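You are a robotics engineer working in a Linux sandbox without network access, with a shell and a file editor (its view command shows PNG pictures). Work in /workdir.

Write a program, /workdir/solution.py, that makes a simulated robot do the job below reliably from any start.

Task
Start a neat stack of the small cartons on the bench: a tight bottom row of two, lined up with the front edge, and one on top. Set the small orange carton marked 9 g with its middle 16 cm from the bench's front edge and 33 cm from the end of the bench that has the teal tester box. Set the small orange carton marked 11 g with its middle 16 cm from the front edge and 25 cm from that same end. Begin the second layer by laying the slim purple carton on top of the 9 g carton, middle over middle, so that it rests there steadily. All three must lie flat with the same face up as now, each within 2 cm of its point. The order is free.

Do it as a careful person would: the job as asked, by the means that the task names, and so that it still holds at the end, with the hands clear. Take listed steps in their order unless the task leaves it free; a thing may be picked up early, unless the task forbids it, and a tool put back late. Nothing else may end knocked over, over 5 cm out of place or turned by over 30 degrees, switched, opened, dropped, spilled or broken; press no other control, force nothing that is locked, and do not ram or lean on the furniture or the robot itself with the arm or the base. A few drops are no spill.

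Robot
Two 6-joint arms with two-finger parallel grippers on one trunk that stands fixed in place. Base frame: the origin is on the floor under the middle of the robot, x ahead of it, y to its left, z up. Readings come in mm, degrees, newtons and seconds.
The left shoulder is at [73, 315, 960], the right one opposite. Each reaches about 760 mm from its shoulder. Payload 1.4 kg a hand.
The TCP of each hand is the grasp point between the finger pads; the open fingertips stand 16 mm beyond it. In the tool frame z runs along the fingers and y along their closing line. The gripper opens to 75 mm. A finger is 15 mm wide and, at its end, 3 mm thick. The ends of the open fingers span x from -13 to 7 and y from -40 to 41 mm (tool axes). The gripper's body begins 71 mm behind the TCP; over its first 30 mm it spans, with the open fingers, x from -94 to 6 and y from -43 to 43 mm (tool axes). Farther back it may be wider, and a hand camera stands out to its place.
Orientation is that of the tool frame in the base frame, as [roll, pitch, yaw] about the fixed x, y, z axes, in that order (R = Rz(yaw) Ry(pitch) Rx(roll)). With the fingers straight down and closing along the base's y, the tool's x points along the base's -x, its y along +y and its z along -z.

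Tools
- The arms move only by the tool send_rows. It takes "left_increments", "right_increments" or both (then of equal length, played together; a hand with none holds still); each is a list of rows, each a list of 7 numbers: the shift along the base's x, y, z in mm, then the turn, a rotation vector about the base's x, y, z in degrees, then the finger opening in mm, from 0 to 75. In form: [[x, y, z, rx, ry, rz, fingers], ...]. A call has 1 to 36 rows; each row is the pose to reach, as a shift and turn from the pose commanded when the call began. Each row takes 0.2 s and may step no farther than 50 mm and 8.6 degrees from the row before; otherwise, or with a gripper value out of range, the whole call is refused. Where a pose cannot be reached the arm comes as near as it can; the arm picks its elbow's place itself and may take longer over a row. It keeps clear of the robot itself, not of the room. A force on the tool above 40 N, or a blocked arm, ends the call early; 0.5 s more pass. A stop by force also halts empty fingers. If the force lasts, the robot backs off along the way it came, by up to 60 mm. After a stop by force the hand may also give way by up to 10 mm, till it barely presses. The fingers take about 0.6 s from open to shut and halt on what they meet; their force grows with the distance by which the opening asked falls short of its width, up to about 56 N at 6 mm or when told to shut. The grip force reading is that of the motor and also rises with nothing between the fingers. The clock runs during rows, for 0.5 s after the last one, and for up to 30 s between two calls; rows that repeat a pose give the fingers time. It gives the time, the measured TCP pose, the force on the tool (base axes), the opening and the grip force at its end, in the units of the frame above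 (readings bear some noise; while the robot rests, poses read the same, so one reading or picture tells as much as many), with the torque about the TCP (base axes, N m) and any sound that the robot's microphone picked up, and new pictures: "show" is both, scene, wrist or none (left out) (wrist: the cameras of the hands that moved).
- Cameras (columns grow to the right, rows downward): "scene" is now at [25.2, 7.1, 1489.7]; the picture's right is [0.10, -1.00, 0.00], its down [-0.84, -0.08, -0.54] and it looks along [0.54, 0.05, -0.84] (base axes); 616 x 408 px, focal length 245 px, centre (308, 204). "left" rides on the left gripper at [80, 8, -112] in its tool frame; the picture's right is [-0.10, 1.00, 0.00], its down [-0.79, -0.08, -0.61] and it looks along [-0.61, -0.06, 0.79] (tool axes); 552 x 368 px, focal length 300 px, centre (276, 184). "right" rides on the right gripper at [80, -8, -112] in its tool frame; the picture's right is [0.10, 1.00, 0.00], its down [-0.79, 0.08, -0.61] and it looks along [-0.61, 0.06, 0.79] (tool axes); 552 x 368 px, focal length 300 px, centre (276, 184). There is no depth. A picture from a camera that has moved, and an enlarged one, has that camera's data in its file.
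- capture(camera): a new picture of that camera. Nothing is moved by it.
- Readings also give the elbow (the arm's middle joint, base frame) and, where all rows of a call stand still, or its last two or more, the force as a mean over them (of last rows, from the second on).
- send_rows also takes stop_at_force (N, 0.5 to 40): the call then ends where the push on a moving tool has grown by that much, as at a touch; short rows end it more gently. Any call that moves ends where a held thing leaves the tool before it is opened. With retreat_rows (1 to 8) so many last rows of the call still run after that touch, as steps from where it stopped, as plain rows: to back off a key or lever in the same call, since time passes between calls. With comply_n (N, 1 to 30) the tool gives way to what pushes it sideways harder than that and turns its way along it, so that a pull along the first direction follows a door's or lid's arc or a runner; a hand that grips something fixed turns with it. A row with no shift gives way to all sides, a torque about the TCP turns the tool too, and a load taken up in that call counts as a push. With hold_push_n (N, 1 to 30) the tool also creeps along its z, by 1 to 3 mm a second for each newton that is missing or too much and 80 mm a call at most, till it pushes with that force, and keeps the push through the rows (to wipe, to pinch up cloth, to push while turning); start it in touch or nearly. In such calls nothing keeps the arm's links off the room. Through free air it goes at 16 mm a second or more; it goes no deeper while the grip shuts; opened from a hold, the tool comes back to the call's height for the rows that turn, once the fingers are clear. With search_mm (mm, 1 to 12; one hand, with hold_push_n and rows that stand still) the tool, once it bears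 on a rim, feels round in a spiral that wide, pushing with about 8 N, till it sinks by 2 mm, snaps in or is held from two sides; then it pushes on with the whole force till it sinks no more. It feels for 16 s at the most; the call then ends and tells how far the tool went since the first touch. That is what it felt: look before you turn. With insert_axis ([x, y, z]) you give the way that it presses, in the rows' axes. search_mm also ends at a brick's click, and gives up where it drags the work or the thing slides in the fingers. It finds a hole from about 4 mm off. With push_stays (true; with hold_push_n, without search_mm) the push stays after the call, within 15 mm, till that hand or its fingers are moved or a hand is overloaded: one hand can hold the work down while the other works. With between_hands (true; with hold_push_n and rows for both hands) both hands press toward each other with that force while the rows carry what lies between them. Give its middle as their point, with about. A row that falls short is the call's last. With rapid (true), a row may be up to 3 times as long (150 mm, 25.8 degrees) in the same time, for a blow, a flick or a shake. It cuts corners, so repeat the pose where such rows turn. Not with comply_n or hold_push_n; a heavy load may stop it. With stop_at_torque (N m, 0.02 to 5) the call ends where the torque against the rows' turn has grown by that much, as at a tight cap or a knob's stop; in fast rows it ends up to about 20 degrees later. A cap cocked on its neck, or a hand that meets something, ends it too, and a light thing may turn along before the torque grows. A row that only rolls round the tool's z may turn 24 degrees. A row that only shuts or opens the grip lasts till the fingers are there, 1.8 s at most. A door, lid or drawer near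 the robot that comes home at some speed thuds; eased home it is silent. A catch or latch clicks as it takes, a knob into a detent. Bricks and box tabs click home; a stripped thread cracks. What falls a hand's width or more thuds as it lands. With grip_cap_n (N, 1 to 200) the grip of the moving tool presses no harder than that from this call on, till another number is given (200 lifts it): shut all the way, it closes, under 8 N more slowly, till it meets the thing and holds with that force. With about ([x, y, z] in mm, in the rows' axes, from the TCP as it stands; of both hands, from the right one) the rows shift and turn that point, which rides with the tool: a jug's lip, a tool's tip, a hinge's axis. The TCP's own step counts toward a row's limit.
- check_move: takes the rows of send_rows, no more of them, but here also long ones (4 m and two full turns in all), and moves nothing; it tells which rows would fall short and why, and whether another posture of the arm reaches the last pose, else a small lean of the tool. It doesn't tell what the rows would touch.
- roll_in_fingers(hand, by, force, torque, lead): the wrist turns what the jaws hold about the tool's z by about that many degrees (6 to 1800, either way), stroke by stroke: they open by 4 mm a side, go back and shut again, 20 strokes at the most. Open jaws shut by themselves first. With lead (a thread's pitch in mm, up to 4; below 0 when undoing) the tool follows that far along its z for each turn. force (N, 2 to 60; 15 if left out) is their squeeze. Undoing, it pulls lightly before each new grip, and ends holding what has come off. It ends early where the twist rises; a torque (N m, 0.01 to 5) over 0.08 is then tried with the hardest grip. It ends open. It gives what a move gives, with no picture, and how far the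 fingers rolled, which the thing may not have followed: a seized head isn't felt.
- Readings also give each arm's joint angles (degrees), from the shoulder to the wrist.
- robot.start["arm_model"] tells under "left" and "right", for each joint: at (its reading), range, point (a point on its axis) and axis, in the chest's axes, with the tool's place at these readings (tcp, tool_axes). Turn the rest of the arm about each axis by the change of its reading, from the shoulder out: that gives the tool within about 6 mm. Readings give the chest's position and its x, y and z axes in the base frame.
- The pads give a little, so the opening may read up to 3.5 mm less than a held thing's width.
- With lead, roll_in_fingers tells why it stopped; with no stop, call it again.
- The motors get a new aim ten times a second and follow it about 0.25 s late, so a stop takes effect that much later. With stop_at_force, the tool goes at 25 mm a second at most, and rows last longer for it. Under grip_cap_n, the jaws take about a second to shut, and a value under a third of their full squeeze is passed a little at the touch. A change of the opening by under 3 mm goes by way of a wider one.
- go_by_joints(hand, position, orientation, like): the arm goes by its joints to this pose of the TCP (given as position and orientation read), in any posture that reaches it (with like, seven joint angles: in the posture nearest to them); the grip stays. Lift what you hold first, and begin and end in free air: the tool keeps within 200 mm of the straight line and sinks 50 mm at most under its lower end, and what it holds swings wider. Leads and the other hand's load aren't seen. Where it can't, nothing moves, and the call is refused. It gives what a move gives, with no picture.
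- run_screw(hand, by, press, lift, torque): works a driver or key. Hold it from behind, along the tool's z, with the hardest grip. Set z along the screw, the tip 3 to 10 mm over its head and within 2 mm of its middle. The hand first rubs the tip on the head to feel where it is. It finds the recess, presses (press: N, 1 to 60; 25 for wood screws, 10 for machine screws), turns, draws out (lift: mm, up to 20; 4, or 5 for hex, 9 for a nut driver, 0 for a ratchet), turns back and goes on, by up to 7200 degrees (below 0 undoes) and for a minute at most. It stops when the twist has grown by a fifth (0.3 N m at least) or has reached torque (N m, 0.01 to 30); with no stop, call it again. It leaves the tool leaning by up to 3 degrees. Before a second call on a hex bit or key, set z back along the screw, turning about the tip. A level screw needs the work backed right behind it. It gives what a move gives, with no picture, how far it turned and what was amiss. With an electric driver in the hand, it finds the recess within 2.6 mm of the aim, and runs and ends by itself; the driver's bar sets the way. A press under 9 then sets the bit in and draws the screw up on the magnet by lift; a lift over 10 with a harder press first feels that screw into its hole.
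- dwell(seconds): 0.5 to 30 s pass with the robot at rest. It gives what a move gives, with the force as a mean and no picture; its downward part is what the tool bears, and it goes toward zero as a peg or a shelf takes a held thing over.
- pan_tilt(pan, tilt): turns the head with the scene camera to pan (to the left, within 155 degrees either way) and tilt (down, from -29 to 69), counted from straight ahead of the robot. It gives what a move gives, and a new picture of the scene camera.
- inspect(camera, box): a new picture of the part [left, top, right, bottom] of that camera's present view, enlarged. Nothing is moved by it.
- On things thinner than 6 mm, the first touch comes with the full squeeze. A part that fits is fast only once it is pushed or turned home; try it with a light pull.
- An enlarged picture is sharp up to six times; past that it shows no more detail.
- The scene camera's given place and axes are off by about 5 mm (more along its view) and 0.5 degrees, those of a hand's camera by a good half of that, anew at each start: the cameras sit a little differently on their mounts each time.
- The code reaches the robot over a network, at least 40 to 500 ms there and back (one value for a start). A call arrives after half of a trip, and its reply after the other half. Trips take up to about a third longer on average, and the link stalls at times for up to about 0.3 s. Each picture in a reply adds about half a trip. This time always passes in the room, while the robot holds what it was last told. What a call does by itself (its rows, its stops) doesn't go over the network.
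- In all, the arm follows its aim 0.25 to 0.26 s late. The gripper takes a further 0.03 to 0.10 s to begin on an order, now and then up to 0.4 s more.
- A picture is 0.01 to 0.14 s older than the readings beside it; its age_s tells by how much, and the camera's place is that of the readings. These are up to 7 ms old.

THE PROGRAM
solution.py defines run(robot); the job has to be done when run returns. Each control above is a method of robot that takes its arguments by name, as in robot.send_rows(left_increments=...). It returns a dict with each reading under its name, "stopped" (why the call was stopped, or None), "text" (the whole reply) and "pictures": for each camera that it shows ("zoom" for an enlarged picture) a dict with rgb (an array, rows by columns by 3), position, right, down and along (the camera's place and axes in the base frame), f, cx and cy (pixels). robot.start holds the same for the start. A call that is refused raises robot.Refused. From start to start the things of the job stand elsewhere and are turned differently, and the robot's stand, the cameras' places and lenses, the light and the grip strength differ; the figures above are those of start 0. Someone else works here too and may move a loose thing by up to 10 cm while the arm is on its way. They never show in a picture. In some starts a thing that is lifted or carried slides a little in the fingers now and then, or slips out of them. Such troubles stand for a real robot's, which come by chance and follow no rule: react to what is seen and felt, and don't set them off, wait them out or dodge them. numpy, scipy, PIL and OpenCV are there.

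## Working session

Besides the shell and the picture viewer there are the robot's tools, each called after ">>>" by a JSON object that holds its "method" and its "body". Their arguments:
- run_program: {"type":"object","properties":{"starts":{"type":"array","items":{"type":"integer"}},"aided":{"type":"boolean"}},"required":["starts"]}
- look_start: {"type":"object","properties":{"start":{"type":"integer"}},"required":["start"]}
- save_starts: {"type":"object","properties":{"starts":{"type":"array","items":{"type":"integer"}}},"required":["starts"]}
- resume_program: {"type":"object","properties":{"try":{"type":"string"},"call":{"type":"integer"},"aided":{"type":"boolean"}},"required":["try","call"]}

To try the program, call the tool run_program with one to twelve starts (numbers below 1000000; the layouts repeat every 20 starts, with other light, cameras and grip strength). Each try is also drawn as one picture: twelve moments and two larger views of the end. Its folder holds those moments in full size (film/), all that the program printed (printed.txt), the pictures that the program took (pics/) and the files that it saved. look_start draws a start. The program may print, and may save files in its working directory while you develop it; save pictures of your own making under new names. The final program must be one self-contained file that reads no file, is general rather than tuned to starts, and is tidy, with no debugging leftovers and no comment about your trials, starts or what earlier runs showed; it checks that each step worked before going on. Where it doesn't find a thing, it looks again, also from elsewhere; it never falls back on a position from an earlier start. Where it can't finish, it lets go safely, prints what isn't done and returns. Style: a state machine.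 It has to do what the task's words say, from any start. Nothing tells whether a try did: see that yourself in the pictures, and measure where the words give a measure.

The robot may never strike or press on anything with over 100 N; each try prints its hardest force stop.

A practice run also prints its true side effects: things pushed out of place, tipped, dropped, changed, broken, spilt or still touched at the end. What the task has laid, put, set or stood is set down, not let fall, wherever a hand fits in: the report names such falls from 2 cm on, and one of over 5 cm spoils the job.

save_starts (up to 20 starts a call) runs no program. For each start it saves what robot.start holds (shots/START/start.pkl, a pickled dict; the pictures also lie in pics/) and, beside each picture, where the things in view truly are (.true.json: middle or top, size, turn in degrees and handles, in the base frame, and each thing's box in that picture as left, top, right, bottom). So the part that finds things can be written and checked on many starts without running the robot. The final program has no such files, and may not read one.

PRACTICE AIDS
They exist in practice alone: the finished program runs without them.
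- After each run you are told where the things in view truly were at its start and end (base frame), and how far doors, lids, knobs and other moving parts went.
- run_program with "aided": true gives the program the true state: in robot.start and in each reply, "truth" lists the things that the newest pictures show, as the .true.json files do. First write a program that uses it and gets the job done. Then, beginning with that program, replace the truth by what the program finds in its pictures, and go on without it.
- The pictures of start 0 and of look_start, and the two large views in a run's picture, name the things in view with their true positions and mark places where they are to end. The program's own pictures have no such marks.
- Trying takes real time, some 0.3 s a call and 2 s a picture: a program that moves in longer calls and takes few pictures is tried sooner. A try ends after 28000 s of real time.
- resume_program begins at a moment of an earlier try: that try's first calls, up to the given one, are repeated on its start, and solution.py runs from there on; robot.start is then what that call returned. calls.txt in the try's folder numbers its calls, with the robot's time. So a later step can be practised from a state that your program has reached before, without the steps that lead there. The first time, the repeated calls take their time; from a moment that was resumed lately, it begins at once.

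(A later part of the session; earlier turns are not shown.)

```bash
cd /workdir/dev; cat p2_vision.py
```

```text
# ---------------------------------------------------------------- pictures

class View:
    """A picture with its camera. red, blue and light are logarithms, zero on the bench's wood."""

    def __init__(self, picture):
        axes = np.array([picture["right"], picture["down"], picture["along"]], float).T
        self.pose = Pose(picture["position"], Rotation.from_matrix(axes).as_matrix())
        self.f = picture["f"]
        self.centre = np.array([picture["cx"], picture["cy"]]) - 0.5
        log = np.log(np.asarray(picture["rgb"], np.float32) + 8)
        red, blue, light = log[..., 0] - log[..., 1], log[..., 2] - log[..., 1], log[..., 1]
        wood = (red > 0.04) & (red < 0.3) & (blue > -0.45) & (blue < -0.12) & (light > 4.4)
        if wood.mean() < 0.01:
            wood[:] = True
        self.red, self.blue, self.light = (a - np.median(a[wood]) for a in (red, blue, light))
        self.hidden = np.zeros(light.shape, np.uint8)
        self.gripper = np.zeros(light.shape, bool)

    def project(self, points):
        local = self.pose.local(points)
        return self.centre + self.f * local[..., :2] / np.maximum(local[..., 2:], 1.0)

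    def on_plane(self, points, z):
        """Where the rays through these points meet the level z."""
        rays = points - self.pose.p
        return self.pose.p + rays * (z - self.pose.p[2]) / np.minimum(rays[..., 2:], -1e-3)

    def top_view(self, image, grid, border=0.0):
        return sample(image, self.project(grid.points), border)

    def mask(self, colour):
        if colour == "purple":
            return (self.red > 0.13) & (self.blue > 0.2)
        if colour == "orange":
            return (self.red > 0.15) & (self.blue < 0.03)
        return (np.abs(self.red) < 0.09) & (np.abs(self.blue) < 0.13) & (self.light > -0.9)

    def paint(self, colour):
        """How much each pixel looks like a carton of this colour, or like its white print: 0 on wood, about 1 on it."""
        coloured = np.minimum(self.blue + 0.3 * self.red, 3 * self.red) if colour == "purple" else self.red
        white = np.where(self.gripper, 0, np.minimum(self.blue, 0.25))
        return np.log1p(np.maximum(blur(np.maximum(coloured, white), 0.4), 0) / 0.15)


# ---------------------------------------------------------------- the bench

def find_edge(view, image, start, heading, span, along, swings, least, percentile):
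    """Walk from start in the given heading to the first straight edge where the image drops.

    Returns a level pose on the edge whose x points across it, away from start, or None.
    """
    def drops(swing):
        grid = Grid(Pose.level(start, heading + swing), (0, span), along, 2.0)
        profile = np.percentile(view.top_view(image, grid), percentile, axis=1)
        return grid, np.r_[0, 0, profile[:-4] - profile[4:], 0, 0]

    def first(drop):
        strong = np.flatnonzero(drop[:-8] > least)
        return strong[0] + int(np.argmax(drop[strong[0]:strong[0] + 4])) if len(strong) else None

    grid, drop = max(map(drops, swings), key=lambda found: found[1].max())
    row = first(drop)
    if row is None:
        return None
    edge = Pose(grid.frame.place([grid.xs[row], 0, 0]), grid.frame.R)
    for reach in (7.0, 5.0):
        grid = Grid(edge, (-reach - 2, reach + 2.1), along, 0.5)
        strip = cv2.blur(view.top_view(image, grid), (21, 1))[:, ::20]
        drop = strip[:-8] - strip[8:]
        across, lengthwise = grid.xs[4 + drop.argmax(0)], grid.ys[::20]
        weights = clear = (drop.max(0) > least / 2).astype(float)
        if clear.mean() < 0.4:
            return None
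        for _ in range(6):
            slope, offset = np.polyfit(lengthwise, across, 1, w=weights)
            weights = clear / (1 + (across - slope * lengthwise - offset) ** 2)
        edge = edge @ Pose.level([offset, 0, 0], -np.degrees(np.arctan(slope)))
    return edge


class Bench:
    """The bench's front edge and its end at the tester box, as the head camera sees them."""

    def __init__(self, front, end):
        self.front, self.end = front, end
        self.row_yaw = front.yaw + 90

    @classmethod
    def find(cls, view):
        front = find_edge(view, view.light, [520, 100, BENCH_Z], 180, 420, (-260, 260),
                          np.arange(-15, 15.1, 1.0), 0.2, 60)
        if front is None:
            return None
        woodiness = -np.minimum(np.hypot(view.red, view.blue), 0.25)
        for side in (90, -90):
            end = find_edge(view, woodiness, front.place([-200, 0, 0]), front.yaw + side, 900,
                            (-170, 170), np.arange(-3, 3.1, 1.0), 0.06, 90)
            if end is not None and cls(front, end).has_tester(view):
                return cls(front, end)
        return None

    def has_tester(self, view):
        grid = Grid(Pose(self.point(0, 0), self.front.R), (-800, 0), (-350, 350), 4.0)
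        teal = (view.red < -0.25) & (view.blue > 0.1) & (view.blue < 0.45)
        area = (view.top_view(teal, grid) * (self.margin(grid.points) > 0)).sum() * grid.step ** 2
        return area > 500

    def point(self, from_front, from_end):
        normals = np.array([self.front.R[:2, 0], self.end.R[:2, 0]])
        offsets = [normals[0] @ self.front.p[:2] - from_front, normals[1] @ self.end.p[:2] - from_end]
        return np.r_[np.linalg.solve(normals, offsets), BENCH_Z]

    def measure(self, points):
        """Distances from the front edge and from the end."""
        return -self.front.local(points)[..., 0], -self.end.local(points)[..., 0]

    def margin(self, points):
        return np.minimum(*self.measure(points))


class Clutter:
    """The other things on the bench, as footprints with a cautious height."""

    def __init__(self, view, bench, cartons):
        self.grid = Grid(Pose.level([0, 0, BENCH_Z], 0), (150, 1000), (-600, 800), 3.0)
        known = np.zeros_like(view.hidden)
        for carton in cartons:
            paint_hull(known, view.project(carton.points()))
        strange = (view.light < -1.0) | (np.hypot(view.red, view.blue) > 0.33)
        strange &= cv2.dilate(known, square(7)) == 0
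        things = (view.top_view(strange, self.grid) > 0.5) & (bench.margin(self.grid.points) > 8)
        things = cv2.morphologyEx(things.astype(np.uint8), cv2.MORPH_OPEN, square(2))
        yellow = view.top_view((view.blue < -0.6) & (view.red < 0.05), self.grid) > 0.5
        cloth = cv2.dilate(yellow.astype(np.uint8), square(19))
        self.layers = [(height, cv2.distanceTransform(1 - mask, cv2.DIST_L2, 5) * self.grid.step)
                       for height, mask in ((14.0, things & cloth), (60.0, things & (1 - cloth)))]

    def distance(self, points):
        pixels = self.grid.pixels(points).reshape(1, -1, 2)
        nearest = np.full(points.shape[:-1], np.inf)
        for height, field in self.layers:
            beside = sample(field, pixels, 500.0).reshape(nearest.shape)
            nearest = np.minimum(nearest, np.hypot(beside, np.maximum(points[..., 2] - BENCH_Z - height, 0)))
        return nearest


# ---------------------------------------------------------------- cartons in pictures

ROUNDING = np.array([0.4, 0.3, 0.3])  # a carton's visible edges lie this far inside its nominal ones
WIDE_REACH, SHORT_REACH = (6, 4, 2.5, 1.5, 1.5), (2.5, 2, 1.5, 1.5)  # how far edges are sought, round by round


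def match_outline(view, mask, carton, radius, swings):
    """Slide and turn the carton's outline over a mask; gives the score (1 at best) and the carton."""
    top = carton.pose.p[2] + carton.size[2] / 2
    grid = Grid.around(carton.pose.p, top, radius + 70, 2.0)
    seen = view.top_view(mask, grid)
    allowed = np.linalg.norm(grid.points - grid.frame.p, axis=-1) <= radius
    best = (-np.inf, carton)
    for swing in swings:
        turned = carton.at(carton.pose.moved(0, UP * swing))
        outline = np.clip((view.on_plane(turned.points(), top) - grid.frame.p)[:, 1::-1] / grid.step, -60, 60)
        half = int(np.abs(outline).max()) + 4
        inside = np.zeros((2 * half + 1, 2 * half + 1), np.uint8)
        paint_hull(inside, outline + half)
        rim = cv2.dilate(inside, square(5)) - inside
        kernel = (inside / inside.sum() - 0.5 * rim / rim.sum()).astype(np.float32)
        scores = np.where(allowed, cv2.filter2D(seen, -1, kernel, borderType=cv2.BORDER_CONSTANT), -1)
        spot = np.unravel_index(scores.argmax(), scores.shape)
        if scores[spot] > best[0]:
            best = (scores[spot], turned.shifted(grid.points[spot] - grid.frame.p))
    return best


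def edge_samples(view, carton):
    """Points on the carton's visible edges (its own frame), their outward normals in the picture,
    whether each lies between two visible faces, and its vote: a short edge has nearly as many as a long one."""
    half, eye = carton.size / 2 - ROUNDING, carton.pose.local(view.pose.p)
    points, normals, creases, votes = [], [], [], []
    for i, j, k in ((2, 0, 1), (2, 1, 0), (0, 1, 2)):
        for si, sj in itertools.product((1, -1), repeat=2):
            sees_i, sees_j = si * eye[i] > half[i], sj * eye[j] > half[j]
            crease = sees_i and sees_j
            if not (sees_i or sees_j) or (crease and (i, si) != (2, 1)):
                continue
            ends, inner = np.zeros((2, 3)), np.zeros(3)
            ends[:, i], ends[:, j], ends[:, k] = si * half[i], sj * half[j], (-0.88 * half[k], 0.88 * half[k])
            inner[i] = si * half[i] * crease
            first, last, inner = view.project(carton.pose.place([*ends, inner]))
            line = np.linspace(*ends, int(np.clip(np.linalg.norm(last - first) / 3, 2, 60)))
            normal = unit((last - first)[::-1] * [1, -1] + 1e-9)
            points.append(line)
            normals.append(np.tile(normal * np.sign(normal @ (first - inner)), (len(line), 1)))
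            creases.append(np.full(len(line), crease))
            votes.append(np.full(len(line), min(1.0, 10 / len(line))))
    return map(np.concatenate, (points, normals, creases, votes))


def fit_edges(view, carton, prior, spread, reaches=WIDE_REACH):
    """Fit the carton's pose to its edges, held near the prior pose by spread (3 shifts, 3 turns; its own axes).

    Returns the share of the unhidden outline that was found, and the fitted carton.
    """
    scale = view.f / np.linalg.norm(view.pose.p - carton.pose.p)
    paint = blur(cv2.morphologyEx(view.paint(carton.colour), cv2.MORPH_CLOSE, square(2 * int(scale) + 1)), 0.5)
    light = blur(view.light, 0.5)
    axes = np.kron(np.eye(2), prior.R)
    stiffness = axes @ np.diag(1 / np.array(spread, float) ** 2) @ axes.T
    pose, share = carton.pose, 0.0
    for reach in reaches:
        points, normals, crease, votes = edge_samples(view, carton.at(pose))
        window = max(2.5, reach * scale)
        offsets = np.arange(-round(window) - 1, round(window) + 1.1, 0.5)
        pixels = view.project(pose.place(points))
        lines = pixels[:, None] + offsets[:, None] * normals[:, None]
        paler, darker = (profile[:, :-4] - profile[:, 4:] for profile in (sample(paint, lines), sample(light, lines)))
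        drop, offsets = np.where(crease[:, None], 2 * darker, paler + 0.5 * np.tanh(2 * np.abs(darker))), offsets[2:-2]
        column = np.argmax(drop * (1 - 0.4 * (offsets / window) ** 2), axis=1)
        inner = np.clip(column, 1, len(offsets) - 2)
        before, at, after = (drop[np.arange(len(drop)), inner + n] for n in (-1, 0, 1))
        found = pixels + (offsets[inner] + 0.5 * peak_offset(before, at, after))[:, None] * normals
        open_view = sample(view.hidden, found[None], 1.0)[0] < 0.01
        usable = open_view & (column == inner) & (at > np.where(crease, 0.15, 0.3))
        for softness in (window / 3, window / 4, window / 8, window / 8):
            world = pose.place(points)
            pixels = view.project(world)
            misses = ((found - pixels) * normals).sum(1)
            nudges = [*np.eye(3), *(np.radians(np.cross(axis, world - pose.p)) for axis in np.eye(3))]
            slopes = np.stack([((view.project(world + 0.1 * nudge) - pixels) * normals).sum(1) / 0.1
                               for nudge in nudges], 1)
            weights = usable * np.where(crease, 0.4, 1.0) / (1 + (misses / max(0.5, softness)) ** 2)
            step = np.linalg.solve(slopes.T @ (slopes * weights[:, None]) + stiffness,
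                                   slopes.T @ (weights * misses) - stiffness @ np.r_[prior.to(pose)])
            pose = pose.moved(step[:3], step[3:])
        hits = usable & (np.abs(misses) < max(1.2, scale))
        share = votes[hits].sum() / (votes * np.where(open_view, 1, 0.25)).sum()
    return share, carton.at(pose)


def best_fit(view, starts, spread, prior=None, reaches=WIDE_REACH):
    """The best of the edge fits from several starts; an earlier start wins a near tie."""
    fits = [fit_edges(view, start, prior or start.pose, spread, reaches) for start in starts]
    return fits[int(np.argmax([share - 0.02 * n for n, (share, _) in enumerate(fits)]))]


def hide_cartons(view, cartons):
    covered = np.zeros_like(view.hidden)
    for carton in cartons:
        paint_hull(covered, view.project(carton.points((5, 5, 2))))
    view.hidden |= cv2.dilate(covered, square(7))


def hide_neighbours(view, carton, others):
    """Mark as hidden where other cartons stand before this one or, having its colour, blur its outline."""
    rays = np.linspace(carton.points((3, 3, 2)) + 3 * UP, view.pose.p, 80)
    for other in others:
        if other.colour == carton.colour:
            hide_cartons(view, [other])
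        elif other.distance(rays).min() < 0:
            view.hidden |= cv2.dilate(view.mask(other.colour).astype(np.uint8), square(7))


def label_extent(view, carton):
    """Length and width of the white print in the middle of the carton's upper face."""
    half = np.minimum(carton.size[:2] / 2 - 3.5, (20, 11))
    face = Pose(carton.pose.place(UP * carton.size[2] / 2), carton.pose.R)
    grid = Grid(face, (-half[0], half[0]), (-half[1], half[1]), 0.25)
    red = view.top_view(view.red, grid)
    white = cv2.morphologyEx((red < 0.45 * np.median(red)).astype(np.uint8), cv2.MORPH_OPEN, square(2))
    rows, columns = np.nonzero(white)
    if len(rows) < 200:
        return 0.0, 0.0
    return tuple(float(np.ptp(np.percentile(a, (0.5, 99.5)))) * grid.step for a in (rows, columns))


# ---------------------------------------------------------------- the hand's true place

class GrainMap:
    """The wood grain round a point as the head camera sees it, to locate a hand camera against."""

    def __init__(self, view, centre):
        self.grid = Grid.around(centre, BENCH_Z, 200, 1.0)
        self.fine, self.valid = self.grain(view, 1.0)
        self.coarse, _ = self.grain(view, 1.8)

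    def grain(self, view, sigma):
        """The view's bare wood from above, with its shading taken out, and where it is seen."""
        wood = cv2.morphologyEx(view.mask("wood").astype(np.uint8), cv2.MORPH_CLOSE, square(3))
        wood = cv2.erode(wood & (1 - view.hidden), square(7))
        rays = unit(self.grid.points - view.pose.p)
        valid = (view.top_view(wood, self.grid) > 0.99) & (rays[..., 2] < -0.33)
        light = view.top_view(blur(view.light, 0.7), self.grid)

        def mean(image, width):
            return blur(image * valid, width) / (blur(valid, width) + 1e-4)

        detail = mean(light, sigma) - mean(light, 3.5 * sigma)
        return (valid * detail / np.sqrt(mean(detail ** 2, 7) + 0.003 ** 2)).astype(np.float32), valid

    @staticmethod
    def flow(points, camera, pivot):
        """How points on the bench shift for each of three shifts and three turns of the camera."""
        nudges = [np.broadcast_to(axis, points.shape) for axis in np.eye(3)]
        nudges += [np.radians(np.cross(axis, points - pivot)) for axis in np.eye(3)]
        rays = points - camera
        return np.stack([(n - rays * n[:, 2:] / rays[:, 2:])[:, :2] for n in nudges], -1)

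    def first_guess(self, view, pivot, stiffness):
        """The camera's correction on which most patches of grain agree, or None."""
        half, reach = 15, 36
        image, valid = self.grain(view, 1.0)
        padded = np.pad(self.fine, reach)
        points, scores = [], []
        for i, j in itertools.product(range(half, len(image) - half, 16), repeat=2):
            window = np.s_[i - half:i + half + 1, j - half:j + half + 1]
            if valid[window].mean() < 0.7:
                continue
            area = padded[i - half:i + half + 2 * reach + 1, j - half:j + half + 2 * reach + 1]
            patches = (cv2.warpAffine(image[window], cv2.getRotationMatrix2D((half, half), swing, 1),
                                      (2 * half + 1, 2 * half + 1)) for swing in (-4, 0, 4))
            scores.append(np.max([cv2.matchTemplate(area, p, cv2.TM_CCORR) for p in patches], 0) / valid[window].size)
            points.append(self.grid.points[i, j])
        if len(points) < 8:
            return None
        scores = np.array(scores)
        flow = self.flow(np.array(points), view.pose.p, pivot)
        peaks = np.stack(np.unravel_index(scores.reshape(len(scores), -1).argmax(1), scores.shape[1:]), 1) - reach
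        picks = np.random.default_rng(0).integers(len(points), size=(3000, 3))
        slopes, shifts = flow[picks].reshape(-1, 6, 6), peaks[picks].reshape(-1, 6, 1)
        flipped = slopes.transpose(0, 2, 1)
        guesses = np.linalg.solve(flipped @ slopes + np.diag(stiffness), flipped @ shifts)[..., 0]
        cells = np.clip(np.round(np.einsum("pij,gj->gpi", flow, guesses)).astype(int) + reach, 0, 2 * reach)
        return guesses[scores[np.arange(len(points)), cells[..., 0], cells[..., 1]].sum(1).argmax()]

    def locate(self, view, tool):
        """Correct the view's camera, which rides on the tool; gives the match (1 at best) and the tool."""
        stiffness = 1 / np.array([10, 10, 8, 3, 3, 3], float) ** 2
        mount = tool.inverse() @ view.pose
        step = self.first_guess(view, tool.p, stiffness)
        if step is None:
            return 0.0, tool
        for sigma, reference in [(1.8, self.coarse)] * 4 + [(1.0, self.fine)] * 4:
            tool = tool.moved(step[:3], step[3:])
            view.pose = tool @ mount
            image, valid = self.grain(view, sigma)
            both = cv2.erode((valid & self.valid).astype(np.uint8), square(3)) > 0
            if both.sum() < 4000:
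                return 0.0, tool
            gradient = np.stack(np.gradient((reference + image) / 2), -1)[both]
            slopes = np.einsum("pi,pij->pj", gradient, self.flow(self.grid.points[both], view.pose.p, tool.p))
            weighted = slopes / (0.15 + blur((image - reference) ** 2, 5)[both, None])
            step = np.linalg.solve(weighted.T @ slopes + np.diag(stiffness), weighted.T @ (image - reference)[both])
        return float(np.corrcoef(image[both], reference[both])[0, 1]), tool
```

```bash
cd /workdir/dev; cat p3_hand.py p4_plan.py
```

```text
# ---------------------------------------------------------------- the hands

# Cross-sections of a finger, from its tip back: z, least x and thickness (tool frame).
FINGER = np.array([[16, 0, 3], [-5, -20, 7], [-20, -35, 11], [-60, -75, 36]], float)
FINGERTIP = np.array([7.0, 0.0, 16.0])
FULLY_OPEN = 75.0
GRIP_FORCE = 25.0
GUARD_FORCE = 20.0


def finger_points(opening, side, levels):
    z = np.asarray(levels, float)
    least_x, thickness = (np.interp(-z, -FINGER[:, 0], FINGER[:, n]) for n in (1, 2))
    return np.concatenate([np.stack([7 + across * (least_x - 7), side * (opening / 2 + out * thickness), z], 1)
                           for across in (0, 0.5, 1) for out in (0, 1)])


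def hide_gripper(view, tool, opening):
    """Mark the fingers and the gripper's body as hidden in a hand camera's view."""
    for side in (1, -1):
        for levels in zip(FINGER[:-1, 0], FINGER[1:, 0]):
            paint_hull(view.hidden, view.project(tool.place(finger_points(opening, side, levels))))
    body = list(itertools.product((-90, 7), (-75, 75), (-62, -100)))
    paint_hull(view.hidden, view.project(tool.place(body)))
    near = cv2.dilate(view.hidden, square(17)) > 0
    dark = cv2.dilate(((view.light < -0.45) & (view.red < 0.12)).astype(np.uint8), square(5)) > 0
    view.gripper = near
    view.hidden = ((near & dark) | (cv2.erode(view.hidden, square(11)) > 0)).astype(np.uint8)


def pointing_down(yaw, lean):
    """Tool axes with the fingers down, leant forward by lean and then turned by yaw."""
    return turn(UP * yaw) @ turn([0, -lean, 0]) @ np.diag([-1.0, 1.0, -1.0])


class Reach:
    """The arm's joint limits in closed form, from the robot's own arm model."""

    def __init__(self, model, chest):
        base, shoulder, _, elbow, pitch, _, roll = chest.place(model["point"])
        tool = chest @ Pose(model["tcp"], np.array(model["tool_axes"]).T)
        wrist = roll + tool.R[:, 2] * ((chest.place(model["point"][5]) - roll) @ tool.R[:, 2])
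        self.base = np.r_[base[:2], shoulder[2]]
        self.shoulder_out = np.linalg.norm(shoulder - self.base)
        self.upper, self.fore, self.last = (np.linalg.norm(a - b) for a, b in
                                            ((elbow, shoulder), (pitch, elbow), (wrist, pitch)))
        self.wrist = tool.local(wrist)
        self.zeros = np.array(model["at"])[[1, 3, 4]] - self.solve(tool)[1]
        self.limits = np.array(model["range"])[[1, 3, 4]]
        self.roll_limit = min(np.abs(model["range"][6]))

    def solve(self, tool):
        """Unused stretch, the three pitch joints (but for their zeros) and the size of the roll."""
        wrist = tool.place(self.wrist) - self.base
        radial = unit(wrist * [1, 1, 0])
        last = np.arctan2(tool.R[2, 2], tool.R[:, 2] @ radial)
        out = wrist @ radial - self.shoulder_out - self.last * np.cos(last)
        up = wrist[2] - self.last * np.sin(last)
        span, slope = np.hypot(out, up), np.arctan2(up, out)
        upper, fore = (slope + sign * np.arccos(np.clip((a * a + span * span - b * b) / (2 * a * span), -1, 1))
                       for sign, a, b in ((1, self.upper, self.fore), (-1, self.fore, self.upper)))
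        roll = np.arccos(np.clip(tool.R[:, 0] @ (np.sin(last) * radial - np.cos(last) * UP), -1, 1))
        return self.upper + self.fore - span, np.degrees([-upper, upper - fore, fore - last]), np.degrees(roll)

    def margin(self, tool):
        """Roughly how many millimetres the pose lies inside the arm's reach."""
        stretch, pitches, roll = self.solve(tool)
        pitches = pitches + self.zeros
        spare = min(*(pitches - self.limits[:, 0]), *(self.limits[:, 1] - pitches), self.roll_limit - roll)
        return min(stretch, 3 * spare)


class Joints:
    """The arm's six joints. Friction makes each trail its command; the commands lead by as much."""

    MOVING = [0, 1, 3, 4, 5, 6]
    LAG_BAND = np.array([[-0.2, -0.95, -0.65, -0.4, -0.35, -0.25], [0.2, 0.6, 0.3, 0.3, 0.35, 0.25]])
    LAG_GROWTH = np.array([1.0, 6.0, 2.7, 1.5, 2.0, 3.0])  # degrees of lag for a degree of travel, within the band

    def __init__(self, model, chest):
        self.at, self.limits, points, axes = (np.array(model[key])[self.MOVING] for key in ("at", "range", "point", "axis"))
        self.points, self.axes = chest.place(points), unit(axes @ chest.R.T)
        self.tool = chest @ Pose(model["tcp"], np.array(model["tool_axes"]).T)

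    def chain(self, angles):
        """The tool's pose, and how it shifts and turns for a degree of each joint."""
        frame, lines = Pose(np.zeros(3), np.eye(3)), []
        for point, axis, angle in zip(self.points, self.axes, angles - self.at):
            lines.append((frame.place(point), frame.R @ axis))
            rotation = turn(axis * angle)
            frame = frame @ Pose(point - rotation @ point, rotation)
        tool = frame @ self.tool
        return tool, np.array([np.r_[np.radians(np.cross(axis, tool.p - point)), axis] for point, axis in lines]).T

    def solve(self, pose, angles, spare):
        """Joint angles near the given ones, spare degrees off their stops, that come nearest to the pose."""
        for _ in range(6):
            tool, slopes = self.chain(angles)
            miss = np.r_[tool.to(pose)]
            damping = np.sqrt(0.001 + 0.1 * np.linalg.norm(miss)) * np.eye(6)
            least, most = (self.limits + [spare, -spare]).T - angles
            angles = angles + lsq_linear(np.r_[slopes, damping], np.r_[miss, np.zeros(6)], (least, most), "bvls").x
        return angles

    def commands(self, readings, tool, aim, path):
        """The poses to command so that the tool, now trailing the aim, follows the path."""
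        angles = self.solve(tool, np.array(readings)[self.MOVING], 0.0)
        lag = self.solve(aim, angles, 0.0) - angles
        low, high = self.LAG_BAND
        low, high = np.clip(lag, low - 0.5, low), np.clip(lag, high, high + 0.5)
        for pose in path:
            before, angles = angles, self.solve(pose, angles, 2.0)
            lag = np.clip(lag + self.LAG_GROWTH * (angles - before), low, high)
            yield self.chain(angles + lag)[0]


class Link:
    """Calls to the robot; keeps the newest readings."""

    def __init__(self, robot):
        self.robot = robot
        self.readings = dict(robot.start)
        self.head_rise = 0.0  # how much higher the head camera is than it reads

    def call(self, control, **arguments):
        reply = getattr(self.robot, control)(**arguments)
        self.readings.update(reply)
        return reply

    def head_view(self, control, **arguments):
        view = View(*self.call(control, **arguments)["pictures"].values())
        view.pose = view.pose.moved(self.head_rise * UP)
        return view

    def enlarge(self, scene, centre, times):
        """A new, enlarged picture from the head camera round a point."""
        size = np.array(scene.light.shape[::-1])
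        extent = np.round(size / times)
        corner = np.clip(np.round(scene.project(centre) - extent / 2), 0, size - extent)
        return self.head_view("inspect", camera="scene", box=[int(n) for n in (*corner, *(corner + extent))])


class Hand:
    """One arm. Its poses are true ones: the readings plus the error that was last seen."""

    def __init__(self, link, name):
        self.link, self.name = link, name
        self.side = 1 if name == "left" else -1
        chest = Pose(link.readings["chest position"], np.array(link.readings["chest axes"]).T)
        model = link.readings["arm_model"][name]
        self.reach, self.joints = Reach(model, chest), Joints(model, chest)
        self.error = np.zeros(3), np.zeros(3)
        self.aim = self.read()  # the pose last commanded, which the soft joints trail
        self.opening = FULLY_OPEN
        camera = self.read().inverse() @ View(link.robot.start["pictures"][name]).pose
        housing = camera.place(list(itertools.product((-11, 0, 11), (-11, 0, 11), (0, -23))))
        stalk = np.linspace(camera.place([0, 0, -12]), [0, 0, camera.p[2] - 7], 8) + [0, 0, 6]
        body = list(itertools.product((-94, -44, 6), (-60, -20, 20, 60), (-71,)))
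        self.bulk = np.concatenate([housing, stalk, body])

    def read(self):
        angles = self.link.readings[self.name + "_orientation"]
        return Pose(self.link.readings[self.name + "_position"],
                    Rotation.from_euler("xyz", angles, degrees=True).as_matrix())

    @property
    def width(self):
        return self.link.readings[self.name + "_gripper_width"]

    @property
    def pose(self):
        return self.read().moved(*self.error)

    def believe(self, pose):
        self.error = self.read().to(pose)

    def as_read(self, pose):
        return pose.moved(-self.error[0], -self.error[1])

    def margin(self, pose):
        return self.reach.margin(self.as_read(pose))

    def send(self, commands, **options):
        rows = [[float(n) for n in np.r_[(*self.aim.to(pose), self.opening)]] for pose in (*commands, commands[-1])]
        stopped = self.link.call("send_rows", **{self.name + "_increments": rows}, **options)["stopped"]
        self.aim = self.read() if stopped else commands[-1]
        return stopped

    def move(self, *goals, pace=35.0, **options):
        """Go straight from goal to goal, pace mm a row; gives why it stopped early, or None."""
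        path = in_steps([self.read(), *map(self.as_read, goals)], pace)
        commands = self.joints.commands(self.link.readings[self.name + "_joint angles"], self.read(), self.aim, path)
        commands = in_steps([self.aim, *commands], 46.0)
        for first in range(0, len(commands), 35):
            stopped = self.send(commands[first:first + 35], **options)
            if stopped:
                return stopped
        return None

    def settle(self, goal, within, **options):
        """Move slowly until the tool is within so many mm of the goal."""
        for _ in range(2):
            shift, rotation = self.pose.to(goal)
            if np.linalg.norm(shift) < within and np.linalg.norm(rotation) < 0.6 * within:
                break
            stopped = self.move(goal, pace=12.0, **options)
            if stopped:
                return stopped
        return None

    def set_fingers(self, opening):
        self.opening = opening
        self.send([self.aim], grip_cap_n=GRIP_FORCE)

    def holds(self, carton):
        return self.opening == 0 and -6 < self.width - carton.size[1] < 4

    def look(self):
        """A picture from the hand's camera, placed by what is believed of the hand."""
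        view = View(self.link.call("capture", camera=self.name)["pictures"][self.name])
        view.pose = self.pose @ self.read().inverse() @ view.pose
        hide_gripper(view, self.pose, self.width)
        return view


# ---------------------------------------------------------------- planning

TIP_HEIGHT = 5.5  # fingertips above the bottom of the carton that they hold
CARRY_HEIGHTS = (24.0, 46.0, 70.0)  # a carried carton's bottom above the bench; the lowest that is clear is used
CARRY_GAP = 20.0  # kept from other things until the hand has seen where it truly is
ENTRY_HEIGHT = 20.0  # the last stretch is this far above the goal at least

# grip is the tool's pose in the carton's frame; route holds the carton's poses from lifted to beside the goal.
Plan = namedtuple("Plan", "cost hand carton grip opening route goal")


def grip_pose(carton, flip, lean, shift):
    axes = pointing_down(flip, lean)
    return Pose([shift, 0, TIP_HEIGHT - carton.size[2] / 2] - axes @ FINGERTIP, axes)


def hover_pose(tool):
    return tool.moved(15 * UP - 45 * tool.R[:, 2])


def entry(stop, goal):
    """The carton's poses from its stop beside the goal to straight over it."""
    z = max(stop.p[2], goal.p[2] + ENTRY_HEIGHT)
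    return [stop.towards(goal, share).at_height(z) for share in np.linspace(0, 1, 5)]


def path_length(points):
    return np.linalg.norm(np.diff(points, axis=0), axis=1).sum()


def penalty(spare, least, comfortable):
    """Zero with a comfortable amount to spare, 4 with the least, and endless below that."""
    return np.inf if spare < least else 4 * (max(0.0, comfortable - spare) / (comfortable - least)) ** 2


class Layout:
    """The bench with its cartons by name, and where each of them belongs."""

    def __init__(self, bench, cartons, clutter):
        self.bench, self.cartons, self.clutter = bench, cartons, clutter

    def after(self, name, pose):
        return Layout(self.bench, {**self.cartons, name: self.cartons[name].at(pose)}, self.clutter)

    def others(self, name):
        return [carton for key, carton in self.cartons.items() if key != name]

    def goal(self, name):
        if name == PURPLE:
            base = self.cartons[NINE]
            foot = base.pose.p + UP * base.size[2] / 2
        else:
            foot = self.bench.point(FROM_FRONT, FROM_END[name])
        return Pose.level(foot + UP * self.cartons[name].size[2] / 2, self.bench.row_yaw)

    def in_place(self, name, within, swing):
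        pose, goal = self.cartons[name].pose, self.goal(name)
        return (np.linalg.norm((pose.p - goal.p)[:2]) < within and abs(pose.p[2] - goal.p[2]) < 8
                and abs(wrap(pose.yaw - goal.yaw, 180)) < swing and pose.tilt < 5)

    def is_covered(self, name):
        carton = self.cartons[name]
        return any(other.lift > carton.lift + 4 and carton.distance(other.points((12, 8, 2))).min() < 4
                   for other in self.others(name))

    def free_spots(self, name):
        """Level poses on bare bench and off the row's place, the nearest first."""
        carton = self.cartons[name]
        row = [self.cartons[key].at(self.goal(key)) for key in (NINE, ELEVEN)]
        room = Room(self.bench, [self.clutter, *self.others(name), *row])
        spots = [Pose.level(self.bench.point(from_front, from_end) + UP * carton.size[2] / 2, self.bench.row_yaw + 90)
                 for from_front in (80, 160, 240) for from_end in range(90, 640, 60)]
        spots = [spot for spot in spots if room.distance(carton.at(spot).points((5, 4, 2))).min() > 30]
        return sorted(spots, key=lambda spot: np.linalg.norm(spot.p - carton.pose.p))


class Room:
    """The things that a hand and its carton have to keep clear of."""

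    def __init__(self, bench, things):
        self.bench, self.things = bench, things

    def distance(self, points):
        return np.min([thing.distance(points) for thing in self.things], axis=0)

    def hand_cost(self, hand, tool, opening):
        fingers = np.concatenate([finger_points(opening, side, (16, 9, 2, -5, -12, -20, -33, -46, -60))
                                  for side in (1, -1)])
        bulk = tool.place(hand.bulk)
        return (penalty(self.distance(tool.place(fingers)).min(), 1.5, 12)
                + penalty(min(self.distance(bulk).min(), bulk[:, 2].min() - BENCH_Z), 8, 28))

    def keeps_gap(self, points, origins):
        """Whether carried points keep a gap that grows with their distance from where they were picked up."""
        gap = np.minimum(0.3 * np.linalg.norm(points - origins, axis=-1), CARRY_GAP)
        return bool(np.all(self.distance(points) >= gap))

    def stops(self, carton, goal):
        """Where the lifted carton may stop before the goal: over it if that is clear, else short of it or beside it."""
        def is_clear(pose):
            return self.keeps_gap(*carton.sweep([pose, carton.pose]))

        over = goal.at_height(carton.pose.p[2])
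        if is_clear(over):
            return [over]
        found = list(itertools.takewhile(is_clear, (carton.pose.towards(over, n / 20) for n in range(20))))[-1:]
        for side in (*goal.R.T[:2], *-goal.R.T[:2]):
            found += [stop for stop in (over.moved(offset * side) for offset in (18, 62, 100)) if is_clear(stop)][:1]
        return [stop for stop in found if self.distance(carton.sweep(entry(stop, goal))).min() > 5]

    def route(self, carton, stop):
        """The lifted carton's poses on the shortest clear way to the stop, with one bend at most; or None."""
        shares = np.linspace(0, 1, 15)
        line = np.linspace(carton.pose.p, stop.p, len(shares))
        ways = []
        for delay in (0.0, 0.5):
            turning = np.clip((shares - delay) / (1 - delay), 0, 1)
            poses = [Pose(p, carton.pose.towards(stop, share).R) for p, share in zip(line, turning)]
            swept = carton.sweep(poses)
            for bend in itertools.product(range(-120, 121, 30), range(-120, 121, 30), [0]):
                if not any(bend) or self.bench.margin(line[7] + bend) > 70:
                    detour = np.outer(1 - np.abs(2 * shares - 1), bend)
                    ways.append((path_length(line + detour) + 0.1 * np.linalg.norm(bend) + 40 * delay, poses, swept, detour))
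        for _, poses, swept, detour in sorted(ways, key=lambda way: way[0]):
            if self.keeps_gap(swept + detour[:, None], swept[0]):
                return [pose.moved(shift) for pose, shift in zip(poses, detour)]
        return None

    def routes(self, carton, goal):
        """Clear ways to carry a carton to a stop before its goal, with their costs: the low ones first."""
        for extra, height in enumerate(CARRY_HEIGHTS):
            lifted = carton.shifted((height - carton.lift) * UP)
            for stop in self.stops(lifted, goal) if height > carton.lift + 12 else ():
                route = self.route(lifted, stop)
                if route:
                    length = path_length([pose.p for pose in route]) + 3 * np.linalg.norm((stop.p - goal.p)[:2])
                    yield 4 * extra + length / 200, route


class Planner:
    """Chooses what to move next, with which hand and grip, and by which way."""

    def __init__(self, hands):
        self.hands = hands
        self.aborted = []  # plans that were given up; a different grip is preferred the next time

    def aborts_of(self, carton):
        return [plan for plan in self.aborted
                if plan.carton.name == carton.name and np.linalg.norm(plan.carton.pose.p - carton.pose.p) < 15]

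    def grips(self, carton, room):
        """The ways to pick the carton up, the best first, as plans that lack route and goal."""
        length, width = carton.size[:2]
        shifts = np.array([0, -0.4, 0.4, -0.7, 0.7, -1, 1]) * (length / 2 - 16)
        openings = {min(width + gap, FULLY_OPEN) for gap in (26, 18, 12)}
        plans = []
        for lean, shift, flip, hand in itertools.product((0, 8, *range(15, 51, 5)), shifts, (0, 180), self.hands):
            grip = grip_pose(carton, flip, lean, shift)
            pick = carton.pose @ grip
            cost = penalty(min(hand.margin(pick), hand.margin(hover_pose(pick))), 6, 35)
            if cost < np.inf:
                cost += ((lean - 20) / 18) ** 2 + (shift / 20) ** 2
                cost += 3 * sum(plan.hand is hand and np.linalg.norm(pick.to(plan.carton.pose @ plan.grip)[1]) < 8
                                for plan in self.aborts_of(carton))
                extra, opening = min((room.hand_cost(hand, pick, opening) + penalty((opening - width) / 2, 1.5, 12),
                                      -opening) for opening in openings)
                plans.append(Plan(cost + extra, hand, carton, grip, -opening, None, None))
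        return sorted(plans, key=lambda plan: plan.cost)

    def plan(self, layout, name, goal=None):
        """The best way to bring a carton to the goal (either way round), or None."""
        carton, goal = layout.cartons[name], goal or layout.goal(name)
        taken = any(other.distance(carton.at(goal).points((12, 8, 3)) + 4 * UP).min() < 2 for other in layout.others(name))
        if taken or layout.is_covered(name):
            return None
        room = Room(layout.bench, [layout.clutter, *layout.others(name)])
        grips, width, best = self.grips(carton, room), carton.size[1], Plan(np.inf, *[None] * 6)
        for end in (goal, goal.moved(0, UP * 180)):
            swing = abs(wrap(end.yaw - carton.pose.yaw))
            for route_cost, route in room.routes(carton, end) if swing < 150 else ():
                for plan in grips:
                    hand, cost = plan.hand, plan.cost + route_cost + swing / 180
                    if cost >= best.cost:
                        break
                    put, *carried = (pose @ plan.grip for pose in (end, *route[::2], *entry(route[-1], end)[::2]))
                    cost += penalty(min(map(hand.margin, (put, *carried))), 6, 35)
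                    if cost < best.cost:
                        cost += room.hand_cost(hand, put, width + 12) + max(room.hand_cost(hand, tool, width) for tool in carried)
                    if cost < best.cost:
                        best = plan._replace(cost=cost, route=route, goal=end)
        return best if best.hand else None

    def plan_aside(self, layout, name, next_plan):
        """Set a carton down on a free spot such that next_plan finds a move from there on."""
        for spot in layout.free_spots(name)[:12]:
            first = self.plan(layout, name, spot)
            if first and next_plan(layout.after(name, spot)):
                return first
        return None

    def next_move(self, layout, wanted):
        """The next move toward having the wanted cartons in place: the row first, then the top."""
        row = [name for name in wanted if name != PURPLE]

        def direct(then):
            plans = [self.plan(then, name) for name in row or wanted]
            return min(filter(None, plans), key=lambda plan: plan.cost, default=None)

        def on_top(then):
            for name in row:
                then = then.after(name, then.goal(name))
            return self.plan(then, PURPLE)

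        plan = direct(layout)
        if plan and row and layout.cartons[PURPLE].lift < 4 and not on_top(layout):
            return self.plan_aside(layout, PURPLE, on_top) or plan
        for name in sorted(layout.cartons, key=lambda name: (name != PURPLE, name not in wanted)):
            plan = plan or self.plan_aside(layout, name, direct)
        return plan
```

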